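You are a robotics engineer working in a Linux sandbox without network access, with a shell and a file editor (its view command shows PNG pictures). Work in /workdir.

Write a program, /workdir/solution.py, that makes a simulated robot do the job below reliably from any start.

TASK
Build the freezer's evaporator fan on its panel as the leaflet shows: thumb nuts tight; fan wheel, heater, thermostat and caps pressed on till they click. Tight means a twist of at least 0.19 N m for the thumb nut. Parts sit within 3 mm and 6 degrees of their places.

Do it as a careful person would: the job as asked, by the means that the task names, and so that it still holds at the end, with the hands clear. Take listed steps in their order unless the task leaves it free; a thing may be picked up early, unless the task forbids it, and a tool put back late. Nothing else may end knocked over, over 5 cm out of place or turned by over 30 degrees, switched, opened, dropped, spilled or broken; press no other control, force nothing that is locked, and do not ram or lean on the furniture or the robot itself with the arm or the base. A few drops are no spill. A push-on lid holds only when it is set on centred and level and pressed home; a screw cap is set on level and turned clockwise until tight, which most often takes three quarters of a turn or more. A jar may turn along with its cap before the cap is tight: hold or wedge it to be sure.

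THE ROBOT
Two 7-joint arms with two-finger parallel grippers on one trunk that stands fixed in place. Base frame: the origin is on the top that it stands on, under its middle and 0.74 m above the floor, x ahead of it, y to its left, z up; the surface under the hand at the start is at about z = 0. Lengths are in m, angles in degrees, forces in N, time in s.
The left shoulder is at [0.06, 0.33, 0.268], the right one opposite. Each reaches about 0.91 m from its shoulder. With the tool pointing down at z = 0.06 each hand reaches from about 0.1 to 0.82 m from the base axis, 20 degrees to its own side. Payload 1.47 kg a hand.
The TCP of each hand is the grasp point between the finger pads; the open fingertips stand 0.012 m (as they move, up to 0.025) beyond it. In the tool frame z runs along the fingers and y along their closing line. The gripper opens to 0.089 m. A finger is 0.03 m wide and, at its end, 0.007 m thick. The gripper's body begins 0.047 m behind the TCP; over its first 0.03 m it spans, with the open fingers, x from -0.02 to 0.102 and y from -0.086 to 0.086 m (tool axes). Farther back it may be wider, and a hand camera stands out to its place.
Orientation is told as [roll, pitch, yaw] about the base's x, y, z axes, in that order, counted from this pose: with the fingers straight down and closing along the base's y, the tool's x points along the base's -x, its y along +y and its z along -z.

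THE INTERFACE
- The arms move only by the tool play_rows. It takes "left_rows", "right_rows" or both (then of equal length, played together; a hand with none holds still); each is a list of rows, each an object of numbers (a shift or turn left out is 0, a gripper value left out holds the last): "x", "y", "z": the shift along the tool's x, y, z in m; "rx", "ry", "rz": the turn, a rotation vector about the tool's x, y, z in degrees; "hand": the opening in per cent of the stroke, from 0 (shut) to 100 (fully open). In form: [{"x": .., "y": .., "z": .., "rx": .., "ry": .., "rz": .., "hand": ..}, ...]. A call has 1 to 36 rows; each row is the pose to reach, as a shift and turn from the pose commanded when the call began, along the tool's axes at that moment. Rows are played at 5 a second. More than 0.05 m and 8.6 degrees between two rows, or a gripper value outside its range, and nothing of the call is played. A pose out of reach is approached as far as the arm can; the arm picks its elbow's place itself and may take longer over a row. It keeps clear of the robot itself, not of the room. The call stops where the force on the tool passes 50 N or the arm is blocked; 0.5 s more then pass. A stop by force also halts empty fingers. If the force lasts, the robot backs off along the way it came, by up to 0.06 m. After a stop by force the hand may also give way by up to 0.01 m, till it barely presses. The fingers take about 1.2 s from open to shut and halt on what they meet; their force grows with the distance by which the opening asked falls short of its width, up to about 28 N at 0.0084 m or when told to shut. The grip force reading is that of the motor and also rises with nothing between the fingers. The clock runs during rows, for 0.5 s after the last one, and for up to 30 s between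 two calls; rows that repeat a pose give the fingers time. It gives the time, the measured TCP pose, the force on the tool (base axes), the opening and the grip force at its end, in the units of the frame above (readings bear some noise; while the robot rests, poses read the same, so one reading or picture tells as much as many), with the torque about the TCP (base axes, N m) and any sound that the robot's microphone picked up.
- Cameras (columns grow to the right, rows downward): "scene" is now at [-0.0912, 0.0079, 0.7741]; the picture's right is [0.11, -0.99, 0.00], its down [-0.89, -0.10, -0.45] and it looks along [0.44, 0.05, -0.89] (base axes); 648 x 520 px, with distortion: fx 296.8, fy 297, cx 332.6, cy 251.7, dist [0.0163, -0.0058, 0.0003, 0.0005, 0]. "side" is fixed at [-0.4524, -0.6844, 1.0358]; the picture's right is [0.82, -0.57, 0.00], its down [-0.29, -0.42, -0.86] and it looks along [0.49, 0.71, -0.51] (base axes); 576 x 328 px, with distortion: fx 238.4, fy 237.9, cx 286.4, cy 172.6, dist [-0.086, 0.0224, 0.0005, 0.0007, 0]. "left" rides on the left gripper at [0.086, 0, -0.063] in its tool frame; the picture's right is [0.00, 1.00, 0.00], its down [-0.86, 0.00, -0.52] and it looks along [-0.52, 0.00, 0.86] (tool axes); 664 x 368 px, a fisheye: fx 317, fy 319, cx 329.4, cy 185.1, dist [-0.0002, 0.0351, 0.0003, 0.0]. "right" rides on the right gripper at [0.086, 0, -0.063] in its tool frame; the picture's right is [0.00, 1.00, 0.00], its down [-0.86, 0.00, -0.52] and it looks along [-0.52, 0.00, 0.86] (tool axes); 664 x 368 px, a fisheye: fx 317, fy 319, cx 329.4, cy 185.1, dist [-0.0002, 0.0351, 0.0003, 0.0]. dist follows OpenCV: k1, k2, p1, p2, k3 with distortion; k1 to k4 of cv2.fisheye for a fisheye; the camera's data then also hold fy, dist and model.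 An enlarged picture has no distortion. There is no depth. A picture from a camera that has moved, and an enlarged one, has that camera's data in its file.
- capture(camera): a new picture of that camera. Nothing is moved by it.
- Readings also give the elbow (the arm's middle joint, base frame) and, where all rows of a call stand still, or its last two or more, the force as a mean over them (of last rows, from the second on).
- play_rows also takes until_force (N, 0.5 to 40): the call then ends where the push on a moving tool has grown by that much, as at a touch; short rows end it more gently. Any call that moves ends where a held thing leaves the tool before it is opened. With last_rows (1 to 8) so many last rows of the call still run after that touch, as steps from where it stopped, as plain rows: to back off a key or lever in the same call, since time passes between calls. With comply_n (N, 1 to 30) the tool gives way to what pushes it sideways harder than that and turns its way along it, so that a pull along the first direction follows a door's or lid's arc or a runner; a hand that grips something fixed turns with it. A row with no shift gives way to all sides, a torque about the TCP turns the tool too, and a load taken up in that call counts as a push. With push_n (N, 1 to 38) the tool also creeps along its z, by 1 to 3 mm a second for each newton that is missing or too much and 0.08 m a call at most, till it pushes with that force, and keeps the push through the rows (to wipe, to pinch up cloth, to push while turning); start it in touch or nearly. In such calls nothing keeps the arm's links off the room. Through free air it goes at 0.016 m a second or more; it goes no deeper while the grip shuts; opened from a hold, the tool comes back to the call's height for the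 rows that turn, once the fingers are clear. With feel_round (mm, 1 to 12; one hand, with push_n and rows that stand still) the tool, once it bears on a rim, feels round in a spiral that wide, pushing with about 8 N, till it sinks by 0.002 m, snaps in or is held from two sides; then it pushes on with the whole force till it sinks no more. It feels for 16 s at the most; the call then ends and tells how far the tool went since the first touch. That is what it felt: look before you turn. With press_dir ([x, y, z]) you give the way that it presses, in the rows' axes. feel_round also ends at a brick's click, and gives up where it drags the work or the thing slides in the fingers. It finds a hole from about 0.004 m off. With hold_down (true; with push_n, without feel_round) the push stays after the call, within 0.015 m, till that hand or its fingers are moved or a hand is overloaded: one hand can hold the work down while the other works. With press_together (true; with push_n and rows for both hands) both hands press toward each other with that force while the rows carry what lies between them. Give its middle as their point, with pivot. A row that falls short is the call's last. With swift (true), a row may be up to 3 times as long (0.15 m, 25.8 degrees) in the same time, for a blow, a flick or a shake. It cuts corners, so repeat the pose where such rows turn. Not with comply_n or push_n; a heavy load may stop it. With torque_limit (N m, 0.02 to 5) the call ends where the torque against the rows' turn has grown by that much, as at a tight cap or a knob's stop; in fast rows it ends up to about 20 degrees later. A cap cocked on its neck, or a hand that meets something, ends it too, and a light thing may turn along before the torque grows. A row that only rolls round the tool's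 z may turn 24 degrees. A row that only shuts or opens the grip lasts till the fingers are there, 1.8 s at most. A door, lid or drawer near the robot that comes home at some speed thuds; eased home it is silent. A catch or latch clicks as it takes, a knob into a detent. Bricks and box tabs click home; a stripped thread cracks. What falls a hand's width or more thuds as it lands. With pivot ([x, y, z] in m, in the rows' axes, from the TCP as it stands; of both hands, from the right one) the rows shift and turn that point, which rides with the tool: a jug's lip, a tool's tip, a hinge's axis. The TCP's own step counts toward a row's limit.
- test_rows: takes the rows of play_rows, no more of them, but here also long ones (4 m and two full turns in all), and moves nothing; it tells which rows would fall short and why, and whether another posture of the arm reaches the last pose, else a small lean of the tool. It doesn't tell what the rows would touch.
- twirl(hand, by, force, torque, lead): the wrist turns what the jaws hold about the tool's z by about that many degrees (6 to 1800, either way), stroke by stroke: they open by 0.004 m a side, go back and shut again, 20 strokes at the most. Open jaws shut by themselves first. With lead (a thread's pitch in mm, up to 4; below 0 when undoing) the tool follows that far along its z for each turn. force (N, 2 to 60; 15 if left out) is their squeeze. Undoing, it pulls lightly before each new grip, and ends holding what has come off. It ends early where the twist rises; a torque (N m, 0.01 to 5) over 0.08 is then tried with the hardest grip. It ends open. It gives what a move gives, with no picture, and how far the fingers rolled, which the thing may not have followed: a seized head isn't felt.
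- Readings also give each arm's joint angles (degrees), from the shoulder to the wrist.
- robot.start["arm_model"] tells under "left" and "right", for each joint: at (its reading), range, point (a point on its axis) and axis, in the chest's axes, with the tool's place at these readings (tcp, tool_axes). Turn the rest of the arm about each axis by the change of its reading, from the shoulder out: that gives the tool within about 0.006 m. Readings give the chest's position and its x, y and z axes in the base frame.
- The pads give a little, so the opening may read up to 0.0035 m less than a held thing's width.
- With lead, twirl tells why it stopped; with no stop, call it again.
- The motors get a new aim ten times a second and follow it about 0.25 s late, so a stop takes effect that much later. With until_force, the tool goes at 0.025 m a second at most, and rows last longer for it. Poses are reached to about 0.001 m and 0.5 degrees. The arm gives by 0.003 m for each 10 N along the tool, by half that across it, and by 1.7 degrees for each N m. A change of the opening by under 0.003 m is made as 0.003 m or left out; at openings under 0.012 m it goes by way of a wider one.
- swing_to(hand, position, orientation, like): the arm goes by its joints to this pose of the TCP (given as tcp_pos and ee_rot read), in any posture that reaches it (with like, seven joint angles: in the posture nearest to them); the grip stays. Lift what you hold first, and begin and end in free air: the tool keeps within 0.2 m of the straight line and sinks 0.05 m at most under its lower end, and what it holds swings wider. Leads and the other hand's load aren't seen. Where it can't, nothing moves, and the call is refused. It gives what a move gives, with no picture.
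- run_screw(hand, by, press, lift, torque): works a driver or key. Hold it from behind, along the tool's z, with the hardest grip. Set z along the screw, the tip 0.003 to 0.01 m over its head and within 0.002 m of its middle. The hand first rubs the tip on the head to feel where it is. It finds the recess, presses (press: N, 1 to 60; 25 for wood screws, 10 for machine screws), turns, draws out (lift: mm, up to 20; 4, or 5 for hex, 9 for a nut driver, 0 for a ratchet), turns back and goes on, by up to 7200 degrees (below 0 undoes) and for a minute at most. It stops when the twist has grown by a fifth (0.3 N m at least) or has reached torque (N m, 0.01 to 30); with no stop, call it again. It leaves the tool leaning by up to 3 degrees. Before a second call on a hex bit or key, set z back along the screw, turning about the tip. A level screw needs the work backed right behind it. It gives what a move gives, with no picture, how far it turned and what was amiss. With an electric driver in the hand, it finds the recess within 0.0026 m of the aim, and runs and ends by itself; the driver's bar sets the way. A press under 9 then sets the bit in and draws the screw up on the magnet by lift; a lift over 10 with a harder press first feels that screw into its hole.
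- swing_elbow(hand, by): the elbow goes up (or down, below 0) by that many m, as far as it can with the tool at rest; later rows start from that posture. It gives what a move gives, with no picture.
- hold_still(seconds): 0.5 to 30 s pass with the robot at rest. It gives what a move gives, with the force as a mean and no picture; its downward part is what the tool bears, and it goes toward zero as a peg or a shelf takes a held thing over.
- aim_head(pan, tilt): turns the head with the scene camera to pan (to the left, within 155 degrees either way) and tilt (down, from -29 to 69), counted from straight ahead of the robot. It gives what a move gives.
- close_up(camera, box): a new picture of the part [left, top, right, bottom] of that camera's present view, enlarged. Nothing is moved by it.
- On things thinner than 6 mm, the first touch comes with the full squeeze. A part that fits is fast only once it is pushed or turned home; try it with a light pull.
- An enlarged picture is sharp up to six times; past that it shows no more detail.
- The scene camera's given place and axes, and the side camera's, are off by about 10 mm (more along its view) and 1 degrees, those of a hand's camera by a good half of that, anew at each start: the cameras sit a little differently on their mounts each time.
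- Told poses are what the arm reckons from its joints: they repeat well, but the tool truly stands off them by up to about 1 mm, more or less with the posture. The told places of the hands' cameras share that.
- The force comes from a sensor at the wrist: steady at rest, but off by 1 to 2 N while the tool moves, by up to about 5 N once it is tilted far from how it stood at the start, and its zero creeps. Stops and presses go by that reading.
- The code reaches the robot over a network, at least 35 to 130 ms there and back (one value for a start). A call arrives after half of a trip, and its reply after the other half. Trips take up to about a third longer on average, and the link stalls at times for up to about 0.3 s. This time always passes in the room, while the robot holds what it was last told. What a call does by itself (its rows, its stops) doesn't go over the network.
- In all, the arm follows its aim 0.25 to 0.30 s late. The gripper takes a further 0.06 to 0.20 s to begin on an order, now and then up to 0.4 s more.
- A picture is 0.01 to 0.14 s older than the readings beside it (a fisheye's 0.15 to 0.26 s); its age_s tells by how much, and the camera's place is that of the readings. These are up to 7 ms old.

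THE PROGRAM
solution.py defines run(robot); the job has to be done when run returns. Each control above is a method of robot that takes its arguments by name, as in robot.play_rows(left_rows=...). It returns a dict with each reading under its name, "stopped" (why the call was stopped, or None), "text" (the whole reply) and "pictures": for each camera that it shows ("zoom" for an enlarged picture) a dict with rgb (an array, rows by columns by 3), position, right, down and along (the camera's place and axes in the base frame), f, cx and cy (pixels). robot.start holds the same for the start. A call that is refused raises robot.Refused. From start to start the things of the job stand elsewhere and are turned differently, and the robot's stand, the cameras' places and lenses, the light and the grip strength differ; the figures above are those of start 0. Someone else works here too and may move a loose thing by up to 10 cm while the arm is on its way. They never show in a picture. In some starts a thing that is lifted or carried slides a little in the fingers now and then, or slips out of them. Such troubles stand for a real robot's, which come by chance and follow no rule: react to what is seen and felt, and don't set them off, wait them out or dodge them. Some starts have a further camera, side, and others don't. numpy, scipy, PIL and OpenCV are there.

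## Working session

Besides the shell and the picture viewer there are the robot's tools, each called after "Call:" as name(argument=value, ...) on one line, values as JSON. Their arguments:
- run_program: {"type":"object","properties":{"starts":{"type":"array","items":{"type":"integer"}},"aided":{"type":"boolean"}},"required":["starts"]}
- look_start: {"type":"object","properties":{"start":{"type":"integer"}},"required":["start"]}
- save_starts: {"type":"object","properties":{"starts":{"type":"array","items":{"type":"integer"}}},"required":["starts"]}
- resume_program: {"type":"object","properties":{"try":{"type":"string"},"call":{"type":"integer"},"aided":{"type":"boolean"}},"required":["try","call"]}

Start 0 reads:
time: 0.0
left_tcp_pos: [0.1386, 0.6128, 0.336]
left_ee_rot: [0.0, 0.0, 0.1]
left_contact_force: [0.0, 0.0, 0.0]
left_torque: [0.0, 0.0, 0.0]
left_finger_gap: 0.0889
left_grip_force: 0.0
left_joint angles: [-77.3, -36.2, 2.0, 131.1, 1.2, 85.0, 104.2]
left_elbow: [0.033, 0.2021, 0.536]
right_tcp_pos: [0.3899, -0.0365, 0.2796]
right_ee_rot: [0.0, 0.0, 0.0]
right_contact_force: [0.0, 0.0, 0.0]
right_torque: [0.0, 0.0, 0.0]
right_finger_gap: 0.0889
right_grip_force: 0.0
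right_joint angles: [37.3, -7.0, 4.2, 116.1, 0.5, 70.9, -138.8]
right_elbow: [0.0709, -0.317, 0.5649]
chest position: [-0.0, 0.0001, 0.268]
chest axes: [[1.0, -0.0002, 0.0], [0.0002, 1.0, 0.0], [0.0, 0.0, 1.0]]
head pan, tilt: [6.6, 63.5]
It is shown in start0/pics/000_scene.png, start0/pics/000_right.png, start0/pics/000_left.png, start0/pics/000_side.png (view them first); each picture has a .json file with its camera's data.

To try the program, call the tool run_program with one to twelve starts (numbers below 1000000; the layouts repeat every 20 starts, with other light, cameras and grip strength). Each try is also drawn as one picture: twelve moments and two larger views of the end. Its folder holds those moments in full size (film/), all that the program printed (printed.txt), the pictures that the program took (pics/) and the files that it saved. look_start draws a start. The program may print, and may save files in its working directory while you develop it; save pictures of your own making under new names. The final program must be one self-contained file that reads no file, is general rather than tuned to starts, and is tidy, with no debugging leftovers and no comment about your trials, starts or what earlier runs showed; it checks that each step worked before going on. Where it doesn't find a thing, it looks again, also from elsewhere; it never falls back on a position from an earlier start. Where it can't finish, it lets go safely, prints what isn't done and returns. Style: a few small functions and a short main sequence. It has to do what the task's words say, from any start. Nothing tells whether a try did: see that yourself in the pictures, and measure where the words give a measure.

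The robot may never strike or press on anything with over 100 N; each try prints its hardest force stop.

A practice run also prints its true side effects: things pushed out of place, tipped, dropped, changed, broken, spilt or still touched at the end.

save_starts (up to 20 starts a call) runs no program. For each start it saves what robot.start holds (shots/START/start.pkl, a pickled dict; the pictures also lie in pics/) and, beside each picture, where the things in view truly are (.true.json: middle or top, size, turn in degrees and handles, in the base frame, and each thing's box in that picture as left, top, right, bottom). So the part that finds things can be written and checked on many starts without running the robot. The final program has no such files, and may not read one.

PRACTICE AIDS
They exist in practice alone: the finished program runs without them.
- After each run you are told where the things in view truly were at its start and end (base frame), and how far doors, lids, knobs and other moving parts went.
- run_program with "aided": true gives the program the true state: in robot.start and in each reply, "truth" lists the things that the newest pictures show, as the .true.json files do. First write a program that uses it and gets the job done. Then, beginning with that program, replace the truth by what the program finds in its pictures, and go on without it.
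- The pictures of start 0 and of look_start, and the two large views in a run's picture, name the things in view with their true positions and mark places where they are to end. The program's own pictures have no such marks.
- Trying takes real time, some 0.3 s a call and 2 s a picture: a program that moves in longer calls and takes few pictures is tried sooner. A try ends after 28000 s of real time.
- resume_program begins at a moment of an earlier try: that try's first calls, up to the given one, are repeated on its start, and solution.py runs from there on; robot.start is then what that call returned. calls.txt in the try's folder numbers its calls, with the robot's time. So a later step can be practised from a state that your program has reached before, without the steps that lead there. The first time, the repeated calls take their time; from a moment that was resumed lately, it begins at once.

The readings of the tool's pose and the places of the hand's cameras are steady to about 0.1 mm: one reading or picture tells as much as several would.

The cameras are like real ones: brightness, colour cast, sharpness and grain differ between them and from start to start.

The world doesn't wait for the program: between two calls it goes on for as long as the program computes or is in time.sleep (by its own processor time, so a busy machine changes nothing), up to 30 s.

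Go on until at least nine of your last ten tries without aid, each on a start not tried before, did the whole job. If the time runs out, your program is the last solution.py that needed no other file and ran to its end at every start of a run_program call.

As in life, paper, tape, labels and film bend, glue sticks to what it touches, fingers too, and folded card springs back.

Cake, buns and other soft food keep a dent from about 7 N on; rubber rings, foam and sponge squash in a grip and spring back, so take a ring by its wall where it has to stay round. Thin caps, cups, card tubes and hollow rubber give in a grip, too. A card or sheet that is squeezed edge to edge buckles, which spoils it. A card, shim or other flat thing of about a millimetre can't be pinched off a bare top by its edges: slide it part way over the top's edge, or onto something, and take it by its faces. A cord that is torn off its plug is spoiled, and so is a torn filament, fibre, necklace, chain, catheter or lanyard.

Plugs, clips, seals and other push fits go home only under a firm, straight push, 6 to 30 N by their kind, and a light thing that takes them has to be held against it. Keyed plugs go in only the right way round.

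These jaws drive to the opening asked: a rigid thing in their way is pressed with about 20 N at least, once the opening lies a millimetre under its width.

```bash
cd /workdir; ls -laR . | head -60; nproc; free -g; python3 -V
```

```text
.:
total 16
drwxr-xr-x  4 agent agent 4096 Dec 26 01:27 .
drwxr-xr-x 22 root  root  4096 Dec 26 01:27 ..
drwxr-xr-x  2 agent agent 4096 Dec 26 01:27 pics
drwxr-xr-x  3 agent agent 4096 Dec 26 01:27 start0

./pics:
total 8
drwxr-xr-x 2 agent agent 4096 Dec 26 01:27 .
drwxr-xr-x 4 agent agent 4096 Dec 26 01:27 ..

./start0:
total 12
drwxr-xr-x 3 agent agent 4096 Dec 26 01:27 .
drwxr-xr-x 4 agent agent 4096 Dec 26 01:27 ..
drwxr-xr-x 2 agent agent 4096 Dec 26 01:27 pics

./start0/pics:
total 1404
drwxr-xr-x 2 agent agent   4096 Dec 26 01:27 .
drwxr-xr-x 3 agent agent   4096 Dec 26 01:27 ..
-rw-r--r-- 1 agent agent    265 Jan  1  1970 000_left.json
-rw-r--r-- 1 agent agent 264765 Jan  1  1970 000_left.png
-rw-r--r-- 1 agent agent    268 Jan  1  1970 000_right.json
-rw-r--r-- 1 agent agent 405275 Jan  1  1970 000_right.png
-rw-r--r-- 1 agent agent    276 Jan  1  1970 000_scene.json
-rw-r--r-- 1 agent agent 443428 Jan  1  1970 000_scene.png
-rw-r--r-- 1 agent agent    277 Jan  1  1970 000_side.json
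-rw-r--r-- 1 agent agent 294623 Jan  1  1970 000_side.png
2
               total        used        free      shared  buff/cache   available
Mem:               3           0           3           0           0           3
Swap:              0           0           0
Python 3.13.15
```

View /workdir/start0/pics/000_scene.png

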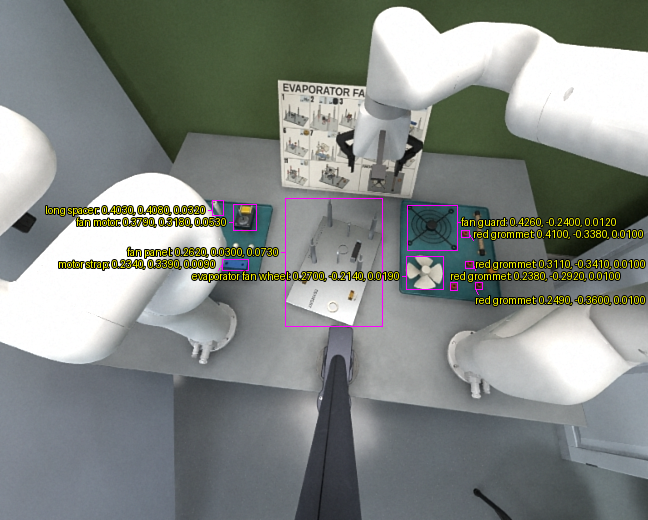

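View /workdir/start0/pics/000_right.png

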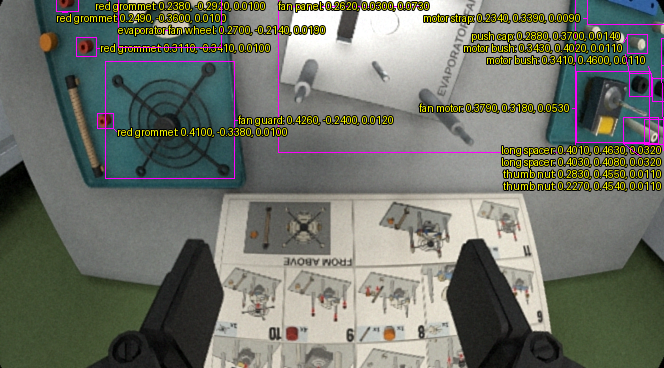

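View /workdir/start0/pics/000_left.png

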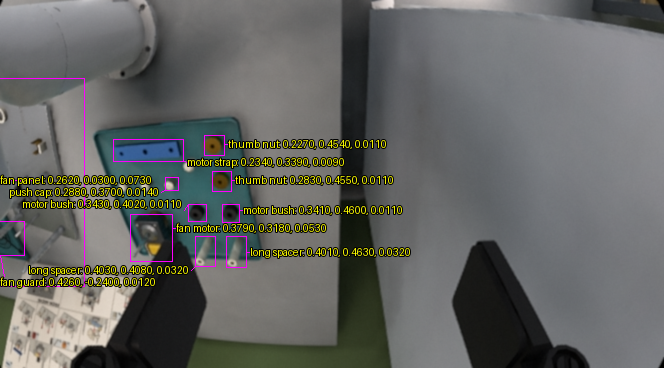

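View /workdir/start0/pics/000_side.png

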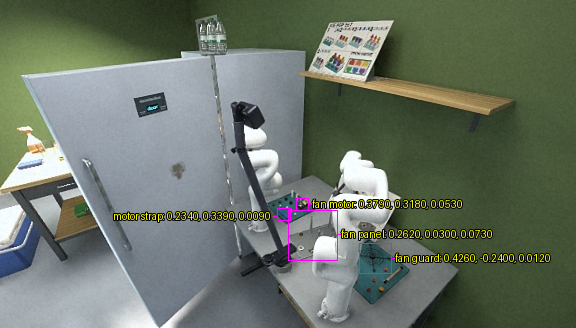

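Call:
save_starts(starts=[0,1,2,3,4,5,6,7,8,9,10,11,12,13,14,15,16,17,18,19])

```text
shots/0: start.pkl, pics/000_scene.true.json, pics/000_right.true.json, pics/000_left.true.json, pics/000_side.true.json
shots/1: start.pkl, pics/000_scene.true.json, pics/000_right.true.json, pics/000_left.true.json, pics/000_side.true.json
shots/2: start.pkl, pics/000_scene.true.json, pics/000_right.true.json, pics/000_left.true.json, pics/000_side.true.json
shots/3: start.pkl, pics/000_scene.true.json, pics/000_right.true.json, pics/000_left.true.json, pics/000_side.true.json
shots/4: start.pkl, pics/000_scene.true.json, pics/000_right.true.json, pics/000_left.true.json, pics/000_side.true.json
shots/5: start.pkl, pics/000_scene.true.json, pics/000_right.true.json, pics/000_left.true.json, pics/000_side.true.json
shots/6: start.pkl, pics/000_scene.true.json, pics/000_right.true.json, pics/000_left.true.json, pics/000_side.true.json
shots/7: start.pkl, pics/000_scene.true.json, pics/000_right.true.json, pics/000_left.true.json, pics/000_side.true.json
shots/8: start.pkl, pics/000_scene.true.json, pics/000_right.true.json, pics/000_left.true.json, pics/000_side.true.json
shots/9: start.pkl, pics/000_scene.true.json, pics/000_right.true.json, pics/000_left.true.json, pics/000_side.true.json
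shots/10: start.pkl, pics/000_scene.true.json, pics/000_right.true.json, pics/000_left.true.json, pics/000_side.true.json
shots/11: start.pkl, pics/000_scene.true.json, pics/000_right.true.json, pics/000_left.true.json, pics/000_side.true.json
shots/12: start.pkl, pics/000_scene.true.json, pics/000_right.true.json, pics/000_left.true.json, pics/000_side.true.json
shots/13: start.pkl, pics/000_scene.true.json, pics/000_right.true.json, pics/000_left.true.json, pics/000_side.true.json
shots/14: start.pkl, pics/000_scene.true.json, pics/000_right.true.json, pics/000_left.true.json, pics/000_side.true.json
shots/15: start.pkl, pics/000_scene.true.json, pics/000_right.true.json, pics/000_left.true.json, pics/000_side.true.json
shots/16: start.pkl, pics/000_scene.true.json, pics/000_right.true.json, pics/000_left.true.json, pics/000_side.true.json
shots/17: start.pkl, pics/000_scene.true.json, pics/000_right.true.json, pics/000_left.true.json, pics/000_side.true.json
shots/18: start.pkl, pics/000_scene.true.json, pics/000_right.true.json, pics/000_left.true.json, pics/000_side.true.json
shots/19: start.pkl, pics/000_scene.true.json, pics/000_right.true.json, pics/000_left.true.json, pics/000_side.true.json
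```

```bash
cd /workdir; cat start0/pics/*.json; pip list 2>/dev/null
```

```text
{"position": [0.0512, 0.6138, 0.4002], "right": [-0.0019, 1.0, 0.0012], "down": [0.8561, 0.001, 0.5168], "along": [0.5168, 0.002, -0.8561], "f": 317.0, "cx": 329.4, "cy": 185.1, "fy": 319.0, "dist": [-0.0002, 0.0351, 0.0003, 0.0], "model": "fisheye", "age_s": 0.24}{"position": [0.304, -0.0375, 0.3436], "right": [-0.0008, 1.0, 0.0008], "down": [0.8562, 0.0003, 0.5166], "along": [0.5166, 0.0012, -0.8562], "f": 317.0, "cx": 329.4, "cy": 185.1, "fy": 319.0, "dist": [-0.0002, 0.0351, 0.0003, 0.0], "model": "fisheye", "age_s": 0.197}{"position": [-0.0912, 0.0079, 0.7741], "right": [0.1145, -0.9934, 0.0], "down": [-0.889, -0.1025, -0.4463], "along": [0.4433, 0.0511, -0.8949], "f": 296.8, "cx": 332.6, "cy": 251.7, "fy": 297.0, "dist": [0.0163, -0.0058, 0.0003, 0.0005, 0], "model": "radial", "age_s": 0.029}{"position": [-0.4524, -0.6844, 1.0358], "right": [0.8245, -0.5659, 0.0], "down": [-0.2863, -0.4171, -0.8626], "along": [0.4881, 0.7112, -0.5059], "f": 238.4, "cx": 286.4, "cy": 172.6, "fy": 237.9, "dist": [-0.086, 0.0224, 0.0005, 0.0007, 0], "model": "radial", "age_s": 0.042}
```

```bash
cd /workdir; ls -la shots/0 shots/0/pics; for c in scene right left; do cat shots/0/pics/000_$c.true.json; echo; done; python3 -c "
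import pickle
s=pickle.load(open('shots/0/start.pkl','rb'))
for k,v in s.items():
    if k=='pictures':
        for c,p in v.items(): print(c,{a:(b if a!='rgb' else b.shape) for a,b in p.items()})
    else: print(k,repr(v))
"; python3 -c "import numpy,scipy,cv2,PIL;print(numpy.__version__,scipy.__version__,cv2.__version__,PIL.__version__)"; python3 -c "import matplotlib"
```

```text
shots/0:
total 2992
drwxr-xr-x  3 agent agent    4096 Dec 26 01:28 .
drwxr-xr-x 22 agent agent    4096 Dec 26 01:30 ..
drwxr-xr-x  2 agent agent    4096 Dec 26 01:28 pics
-rw-r--r--  1 agent agent 3049273 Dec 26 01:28 start.pkl

shots/0/pics:
total 1424
drwxr-xr-x 2 agent agent   4096 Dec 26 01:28 .
drwxr-xr-x 3 agent agent   4096 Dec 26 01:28 ..
-rw-r--r-- 1 agent agent    265 Jan  1  1970 000_left.json
-rw-r--r-- 1 agent agent 257268 Jan  1  1970 000_left.png
-rw-r--r-- 1 agent agent   2622 Jan  1  1970 000_left.true.json
-rw-r--r-- 1 agent agent    268 Jan  1  1970 000_right.json
-rw-r--r-- 1 agent agent 400110 Jan  1  1970 000_right.png
-rw-r--r-- 1 agent agent   2749 Jan  1  1970 000_right.true.json
-rw-r--r-- 1 agent agent    276 Jan  1  1970 000_scene.json
-rw-r--r-- 1 agent agent 448484 Jan  1  1970 000_scene.png
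-rw-r--r-- 1 agent agent   2596 Jan  1  1970 000_scene.true.json
-rw-r--r-- 1 agent agent    277 Jan  1  1970 000_side.json
-rw-r--r-- 1 agent agent 304858 Jan  1  1970 000_side.png
-rw-r--r-- 1 agent agent   2422 Jan  1  1970 000_side.true.json
{"time_s": 0.0, "things": [{"name": "fan panel", "centre": [0.262, 0.03, 0.073], "size": [0.29, 0.19, 0.145], "yaw": 167.0, "tilt": 0, "foot_top_z": [0.0, 0.145], "box": [285, 198, 382, 326]}, {"name": "motor bush", "centre": [0.341, 0.46, 0.011], "size": [0.024, 0.024, 0.014], "yaw": -89.0, "tilt": 0, "foot_top_z": [0.004, 0.018]}, {"name": "motor bush", "centre": [0.343, 0.402, 0.011], "size": [0.024, 0.024, 0.014], "yaw": -89.0, "tilt": 0, "foot_top_z": [0.004, 0.018]}, {"name": "fan motor", "centre": [0.379, 0.318, 0.053], "size": [0.048, 0.072, 0.091], "yaw": -89.0, "tilt": 0, "foot_top_z": [0.007, 0.098], "box": [233, 204, 256, 230]}, {"name": "long spacer", "centre": [0.401, 0.463, 0.032], "size": [0.014, 0.014, 0.056], "yaw": -89.0, "tilt": 0, "foot_top_z": [0.004, 0.06]}, {"name": "long spacer", "centre": [0.403, 0.408, 0.032], "size": [0.014, 0.014, 0.056], "yaw": -89.0, "tilt": 0, "foot_top_z": [0.004, 0.06], "box": [212, 200, 223, 215]}, {"name": "motor strap", "centre": [0.234, 0.339, 0.009], "size": [0.116, 0.024, 0.009], "yaw": -89.0, "tilt": 0, "foot_top_z": [0.004, 0.013], "box": [222, 259, 248, 270]}, {"name": "fan guard", "centre": [0.426, -0.24, 0.012], "size": [0.144, 0.144, 0.016], "yaw": -90.0, "tilt": 0, "foot_top_z": [0.004, 0.02], "box": [407, 205, 457, 250]}, {"name": "red grommet", "centre": [0.41, -0.338, 0.01], "size": [0.016, 0.016, 0.012], "yaw": 13.0, "tilt": 0, "foot_top_z": [0.004, 0.016], "box": [461, 230, 469, 237]}, {"name": "red grommet", "centre": [0.311, -0.341, 0.01], "size": [0.016, 0.016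, 0.012], "yaw": -90.0, "tilt": 0, "foot_top_z": [0.004, 0.016], "box": [465, 261, 473, 268]}, {"name": "red grommet", "centre": [0.238, -0.292, 0.01], "size": [0.016, 0.016, 0.012], "yaw": 40.0, "tilt": 0, "foot_top_z": [0.004, 0.016], "box": [450, 282, 457, 290]}, {"name": "red grommet", "centre": [0.249, -0.36, 0.01], "size": [0.016, 0.016, 0.012], "yaw": 146.0, "tilt": 0, "foot_top_z": [0.004, 0.016], "box": [475, 282, 482, 289]}, {"name": "thumb nut", "centre": [0.283, 0.455, 0.011], "size": [0.026, 0.026, 0.014], "yaw": -89.0, "tilt": 0, "foot_top_z": [0.004, 0.018]}, {"name": "thumb nut", "centre": [0.227, 0.454, 0.011], "size": [0.026, 0.026, 0.014], "yaw": -89.0, "tilt": 0, "foot_top_z": [0.004, 0.018]}, {"name": "evaporator fan wheel", "centre": [0.27, -0.214, 0.019], "size": [0.1, 0.1, 0.03], "yaw": -90.0, "tilt": 0, "foot_top_z": [0.004, 0.034], "box": [406, 256, 443, 289]}, {"name": "push cap", "centre": [0.288, 0.37, 0.014], "size": [0.015, 0.015, 0.019], "yaw": -89.0, "tilt": 0, "foot_top_z": [0.004, 0.023]}]}
{"time_s": 0.0, "things": [{"name": "fan panel", "centre": [0.262, 0.03, 0.073], "size": [0.29, 0.19, 0.145], "yaw": 167.0, "tilt": 0, "foot_top_z": [0.0, 0.145], "box": [278, -181, 575, 152]}, {"name": "motor bush", "centre": [0.341, 0.46, 0.011], "size": [0.024, 0.024, 0.014], "yaw": -89.0, "tilt": 0, "foot_top_z": [0.004, 0.018], "box": [652, 78, 672, 101]}, {"name": "motor bush", "centre": [0.343, 0.402, 0.011], "size": [0.024, 0.024, 0.014], "yaw": -89.0, "tilt": 0, "foot_top_z": [0.004, 0.018], "box": [629, 73, 651, 96]}, {"name": "fan motor", "centre": [0.379, 0.318, 0.053], "size": [0.048, 0.072, 0.091], "yaw": -89.0, "tilt": 0, "foot_top_z": [0.007, 0.098], "box": [576, 71, 649, 142]}, {"name": "long spacer", "centre": [0.401, 0.463, 0.032],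 "size": [0.014, 0.014, 0.056], "yaw": -89.0, "tilt": 0, "foot_top_z": [0.004, 0.06], "box": [644, 119, 678, 144]}, {"name": "long spacer", "centre": [0.403, 0.408, 0.032], "size": [0.014, 0.014, 0.056], "yaw": -89.0, "tilt": 0, "foot_top_z": [0.004, 0.06], "box": [623, 117, 658, 143]}, {"name": "motor strap", "centre": [0.234, 0.339, 0.009], "size": [0.116, 0.024, 0.009], "yaw": -89.0, "tilt": 0, "foot_top_z": [0.004, 0.013], "box": [587, -30, 665, 24]}, {"name": "fan guard", "centre": [0.426, -0.24, 0.012], "size": [0.144, 0.144, 0.016], "yaw": -90.0, "tilt": 0, "foot_top_z": [0.004, 0.02], "box": [105, 61, 234, 178]}, {"name": "red grommet", "centre": [0.41, -0.338, 0.01], "size": [0.016, 0.016, 0.012], "yaw": 13.0, "tilt": 0, "foot_top_z": [0.004, 0.016], "box": [97, 113, 113, 128]}, {"name": "red grommet", "centre": [0.311, -0.341, 0.01], "size": [0.016, 0.016, 0.012], "yaw": -90.0, "tilt": 0, "foot_top_z": [0.004, 0.016], "box": [76, 37, 96, 56]}, {"name": "red grommet", "centre": [0.238, -0.292, 0.01], "size": [0.016, 0.016, 0.012], "yaw": 40.0, "tilt": 0, "foot_top_z": [0.004, 0.016], "box": [95, -33, 119, -10]}, {"name": "red grommet", "centre": [0.249, -0.36, 0.01], "size": [0.016, 0.016, 0.012], "yaw": 146.0, "tilt": 0, "foot_top_z": [0.004, 0.016], "box": [56, -11, 78, 11]}, {"name": "thumb nut", "centre": [0.283, 0.455, 0.011], "size": [0.026, 0.026, 0.014], "yaw": -89.0, "tilt": 0, "foot_top_z": [0.004, 0.018], "box": [661, 38, 683, 65]}, {"name": "thumb nut", "centre": [0.227, 0.454, 0.011], "size": [0.026, 0.026, 0.014], "yaw": -89.0, "tilt": 0, "foot_top_z": [0.004, 0.018], "box": [668, -3, 691, 29]}, {"name": "evaporator fan wheel", "centre": [0.27, -0.214, 0.019], "size": [0.1, 0.1, 0.03], "yaw": -90.0, "tilt": 0, "foot_top_z": [0.004, 0.034], "box": [118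, -63, 221, 47]}, {"name": "push cap", "centre": [0.288, 0.37, 0.014], "size": [0.015, 0.015, 0.019], "yaw": -89.0, "tilt": 0, "foot_top_z": [0.004, 0.023], "box": [627, 34, 647, 53]}]}
{"time_s": 0.0, "things": [{"name": "fan panel", "centre": [0.262, 0.03, 0.073], "size": [0.29, 0.19, 0.145], "yaw": 167.0, "tilt": 0, "foot_top_z": [0.0, 0.145], "box": [-20, 78, 84, 286]}, {"name": "motor bush", "centre": [0.341, 0.46, 0.011], "size": [0.024, 0.024, 0.014], "yaw": -89.0, "tilt": 0, "foot_top_z": [0.004, 0.018], "box": [222, 204, 239, 222]}, {"name": "motor bush", "centre": [0.343, 0.402, 0.011], "size": [0.024, 0.024, 0.014], "yaw": -89.0, "tilt": 0, "foot_top_z": [0.004, 0.018], "box": [188, 204, 206, 221]}, {"name": "fan motor", "centre": [0.379, 0.318, 0.053], "size": [0.048, 0.072, 0.091], "yaw": -89.0, "tilt": 0, "foot_top_z": [0.007, 0.098], "box": [130, 214, 172, 261]}, {"name": "long spacer", "centre": [0.401, 0.463, 0.032], "size": [0.014, 0.014, 0.056], "yaw": -89.0, "tilt": 0, "foot_top_z": [0.004, 0.06], "box": [226, 236, 246, 267]}, {"name": "long spacer", "centre": [0.403, 0.408, 0.032], "size": [0.014, 0.014, 0.056], "yaw": -89.0, "tilt": 0, "foot_top_z": [0.004, 0.06], "box": [195, 236, 215, 266]}, {"name": "motor strap", "centre": [0.234, 0.339, 0.009], "size": [0.116, 0.024, 0.009], "yaw": -89.0, "tilt": 0, "foot_top_z": [0.004, 0.013], "box": [113, 139, 183, 161]}, {"name": "fan guard", "centre": [0.426, -0.24, 0.012], "size": [0.144, 0.144, 0.016], "yaw": -90.0, "tilt": 0, "foot_top_z": [0.004, 0.02], "box": [-15, 221, 24, 255]}, {"name": "red grommet", "centre": [0.41, -0.338, 0.01], "size": [0.016, 0.016, 0.012], "yaw": 13.0, "tilt": 0, "foot_top_z": [0.004, 0.016]}, {"name": "red grommet", "centre": [0.311, -0.341, 0.01], "size": [0.016, 0.016, 0.012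], "yaw": -90.0, "tilt": 0, "foot_top_z": [0.004, 0.016]}, {"name": "red grommet", "centre": [0.238, -0.292, 0.01], "size": [0.016, 0.016, 0.012], "yaw": 40.0, "tilt": 0, "foot_top_z": [0.004, 0.016]}, {"name": "red grommet", "centre": [0.249, -0.36, 0.01], "size": [0.016, 0.016, 0.012], "yaw": 146.0, "tilt": 0, "foot_top_z": [0.004, 0.016]}, {"name": "thumb nut", "centre": [0.283, 0.455, 0.011], "size": [0.026, 0.026, 0.014], "yaw": -89.0, "tilt": 0, "foot_top_z": [0.004, 0.018], "box": [212, 171, 231, 191]}, {"name": "thumb nut", "centre": [0.227, 0.454, 0.011], "size": [0.026, 0.026, 0.014], "yaw": -89.0, "tilt": 0, "foot_top_z": [0.004, 0.018], "box": [204, 135, 224, 155]}, {"name": "evaporator fan wheel", "centre": [0.27, -0.214, 0.019], "size": [0.1, 0.1, 0.03], "yaw": -90.0, "tilt": 0, "foot_top_z": [0.004, 0.034]}, {"name": "push cap", "centre": [0.288, 0.37, 0.014], "size": [0.015, 0.015, 0.019], "yaw": -89.0, "tilt": 0, "foot_top_z": [0.004, 0.023], "box": [165, 177, 178, 190]}]}
stopped None
text 'time: 0.0\nleft_tcp_pos: [0.1386, 0.6128, 0.336]\nleft_ee_rot: [0.0, 0.0, 0.1]\nleft_contact_force: [0.0, 0.0, 0.0]\nleft_torque: [0.0, 0.0, 0.0]\nleft_finger_gap: 0.0889\nleft_grip_force: 0.0\nleft_joint angles: [-77.3, -36.2, 2.0, 131.1, 1.2, 85.0, 104.2]\nleft_elbow: [0.033, 0.2021, 0.536]\nright_tcp_pos: [0.3899, -0.0365, 0.2796]\nright_ee_rot: [0.0, 0.0, 0.0]\nright_contact_force: [0.0, 0.0, 0.0]\nright_torque: [0.0, 0.0, 0.0]\nright_finger_gap: 0.0889\nright_grip_force: 0.0\nright_joint angles: [37.3, -7.0, 4.2, 116.1, 0.5, 70.9, -138.8]\nright_elbow: [0.0709, -0.317, 0.5649]\nchest position: [-0.0, 0.0001, 0.268]\nchest axes: [[1.0, -0.0002, 0.0], [0.0002, 1.0, 0.0], [0.0, 0.0, 1.0]]\nhead pan, tilt: [6.6, 63.5]'
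time 0.0
left_tcp_pos [0.1386, 0.6128, 0.336]
left_ee_rot [0.0, 0.0, 0.1]
left_contact_force [0.0, 0.0, 0.0]
left_torque [0.0, 0.0, 0.0]
left_finger_gap 0.0889
left_grip_force 0.0
left_joint angles [-77.3, -36.2, 2.0, 131.1, 1.2, 85.0, 104.2]
left_elbow [0.033, 0.2021, 0.536]
right_tcp_pos [0.3899, -0.0365, 0.2796]
right_ee_rot [0.0, 0.0, 0.0]
right_contact_force [0.0, 0.0, 0.0]
right_torque [0.0, 0.0, 0.0]
right_finger_gap 0.0889
right_grip_force 0.0
right_joint angles [37.3, -7.0, 4.2, 116.1, 0.5, 70.9, -138.8]
right_elbow [0.0709, -0.317, 0.5649]
chest position [-0.0, 0.0001, 0.268]
chest axes [[1.0, -0.0002, 0.0], [0.0002, 1.0, 0.0], [0.0, 0.0, 1.0]]
head pan, tilt [6.6, 63.5]
scene {'position': array([-0.0912,  0.0079,  0.7741]), 'right': array([ 0.1145, -0.9934,  0.    ]), 'down': array([-0.889 , -0.1025, -0.4463]), 'along': array([ 0.4433,  0.0511, -0.8949]), 'f': 296.8, 'cx': 332.6, 'cy': 251.7, 'fy': 297.0, 'dist': array([ 0.0163, -0.0058,  0.0003,  0.0005,  0.    ]), 'model': 'radial', 'age_s': 0.029, 'rgb': (520, 648, 3)}
right {'position': array([ 0.304 , -0.0375,  0.3436]), 'right': array([-8.e-04,  1.e+00,  8.e-04]), 'down': array([8.562e-01, 3.000e-04, 5.166e-01]), 'along': array([ 0.5166,  0.0012, -0.8562]), 'f': 317.0, 'cx': 329.4, 'cy': 185.1, 'fy': 319.0, 'dist': array([-0.0002,  0.0351,  0.0003,  0.    ]), 'model': 'fisheye', 'age_s': 0.197, 'rgb': (368, 664, 3)}
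left {'position': array([0.0512, 0.6138, 0.4002]), 'right': array([-0.0019,  1.    ,  0.0012]), 'down': array([0.8561, 0.001 , 0.5168]), 'along': array([ 0.5168,  0.002 , -0.8561]), 'f': 317.0, 'cx': 329.4, 'cy': 185.1, 'fy': 319.0, 'dist': array([-0.0002,  0.0351,  0.0003,  0.    ]), 'model': 'fisheye', 'age_s': 0.24, 'rgb': (368, 664, 3)}
side {'position': array([-0.4524, -0.6844,  1.0358]), 'right': array([ 0.8245, -0.5659,  0.    ]), 'down': array([-0.2863, -0.4171, -0.8626]), 'along': array([ 0.4881,  0.7112, -0.5059]), 'f': 238.4, 'cx': 286.4, 'cy': 172.6, 'fy': 237.9, 'dist': array([-0.086 ,  0.0224,  0.0005,  0.0007,  0.    ]), 'model': 'radial', 'age_s': 0.042, 'rgb': (328, 576, 3)}
arm_model {'left': {'at': [-77.31, -36.18, 1.97, 131.12, 1.16, 85.03, 104.24], 'range': [[-175.0, 175.0], [-116.0, 118.0], [-175.0, 175.0], [-3.0, 181.0], [-175.0, 175.0], [-95.0, 178.0], [-175.0, 175.0]], 'point': [[0.06, 0.33, 0.0], [0.06, 0.33, 0.0], [0.022, 0.1613, 0.2365], [0.0331, 0.2022, 0.2675], [0.1198, 0.5391, 0.3151], [0.1198, 0.5391, 0.3151], [0.1384, 0.6128, 0.2181]], 'axis': [[0.0, 0.0, -1.0], [-0.9756, 0.2197, 0.0], [0.1297, 0.5759, -0.8072], [-0.9689, 0.2466, 0.0203], [-0.244, -0.9659, 0.0864], [-0.9695, 0.245, 0.0001], [0.0, -0.0003, 1.0]], 'slides': [False, False, False, False, False, False, False], 'tcp': [0.1384, 0.6129, 0.0683], 'tool_axes': [[-1.0, -0.0011, 0.0], [-0.0011, 1.0, 0.0003], [0.0, 0.0003, -1.0]]}, 'right': {'at': [37.26, -6.99, 4.17, 116.08, 0.54, 70.89, -138.78], 'range': [[-175.0, 175.0], [-116.0, 118.0], [-175.0, 175.0], [-3.0, 181.0], [-175.0, 175.0], [-95.0, 178.0], [-175.0, 175.0]], 'point': [[0.06, -0.33, 0.0], [0.06, -0.33, 0.0], [0.0316, -0.3516, 0.2909], [0.0707, -0.3171, 0.2972], [0.3327, -0.0866, 0.2583], [0.3327, -0.0866, 0.2583], [0.3899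, -0.0365, 0.1613]], 'axis': [[0.0, 0.0, 1.0], [-0.6054, 0.7959, 0.0], [-0.0969, -0.0737, 0.9926], [-0.6612, 0.7501, -0.0088], [0.7107, 0.6226, -0.3274], [-0.6589, 0.7522, 0.0001], [-0.0002, 0.0, -1.0]], 'slides': [False, False, False, False, False, False, False], 'tcp': [0.3898, -0.0365, 0.0115], 'tool_axes': [[-1.0, 0.0001, 0.0002], [0.0001, 1.0, 0.0], [-0.0002, 0.0, -1.0]]}}
2.3.5 1.16.1 4.12.0 12.3.0Traceback (most recent call last):
  File "<string>", line 1, in <module>
    import matplotlib
ModuleNotFoundError: No module named 'matplotlib'
```

```bash
cd /workdir; mkdir -p viz; python3 -c "
import cv2,numpy as np
for k in range(2):
    ims=[cv2.imread(f'shots/{i}/pics/000_scene.png') for i in range(k*10,k*10+10)]
    print([i.shape for i in ims])
    ims=[cv2.resize(i[40:400,100:580],(480,360)) for i in ims]
    ims+= [np.zeros_like(ims[0])]*2
    cv2.imwrite(f'viz/m{k}.png',np.vstack([np.hstack(ims[r*4:r*4+4]) for r in range(3)]))
"
```

```text
[(520, 648, 3), (520, 648, 3), (520, 648, 3), (520, 648, 3), (520, 648, 3), (520, 648, 3), (520, 648, 3), (520, 648, 3), (520, 648, 3), (520, 648, 3)]
[(520, 648, 3), (520, 648, 3), (520, 648, 3), (520, 648, 3), (520, 648, 3), (520, 648, 3), (520, 648, 3), (520, 648, 3), (520, 648, 3), (520, 648, 3)]
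```

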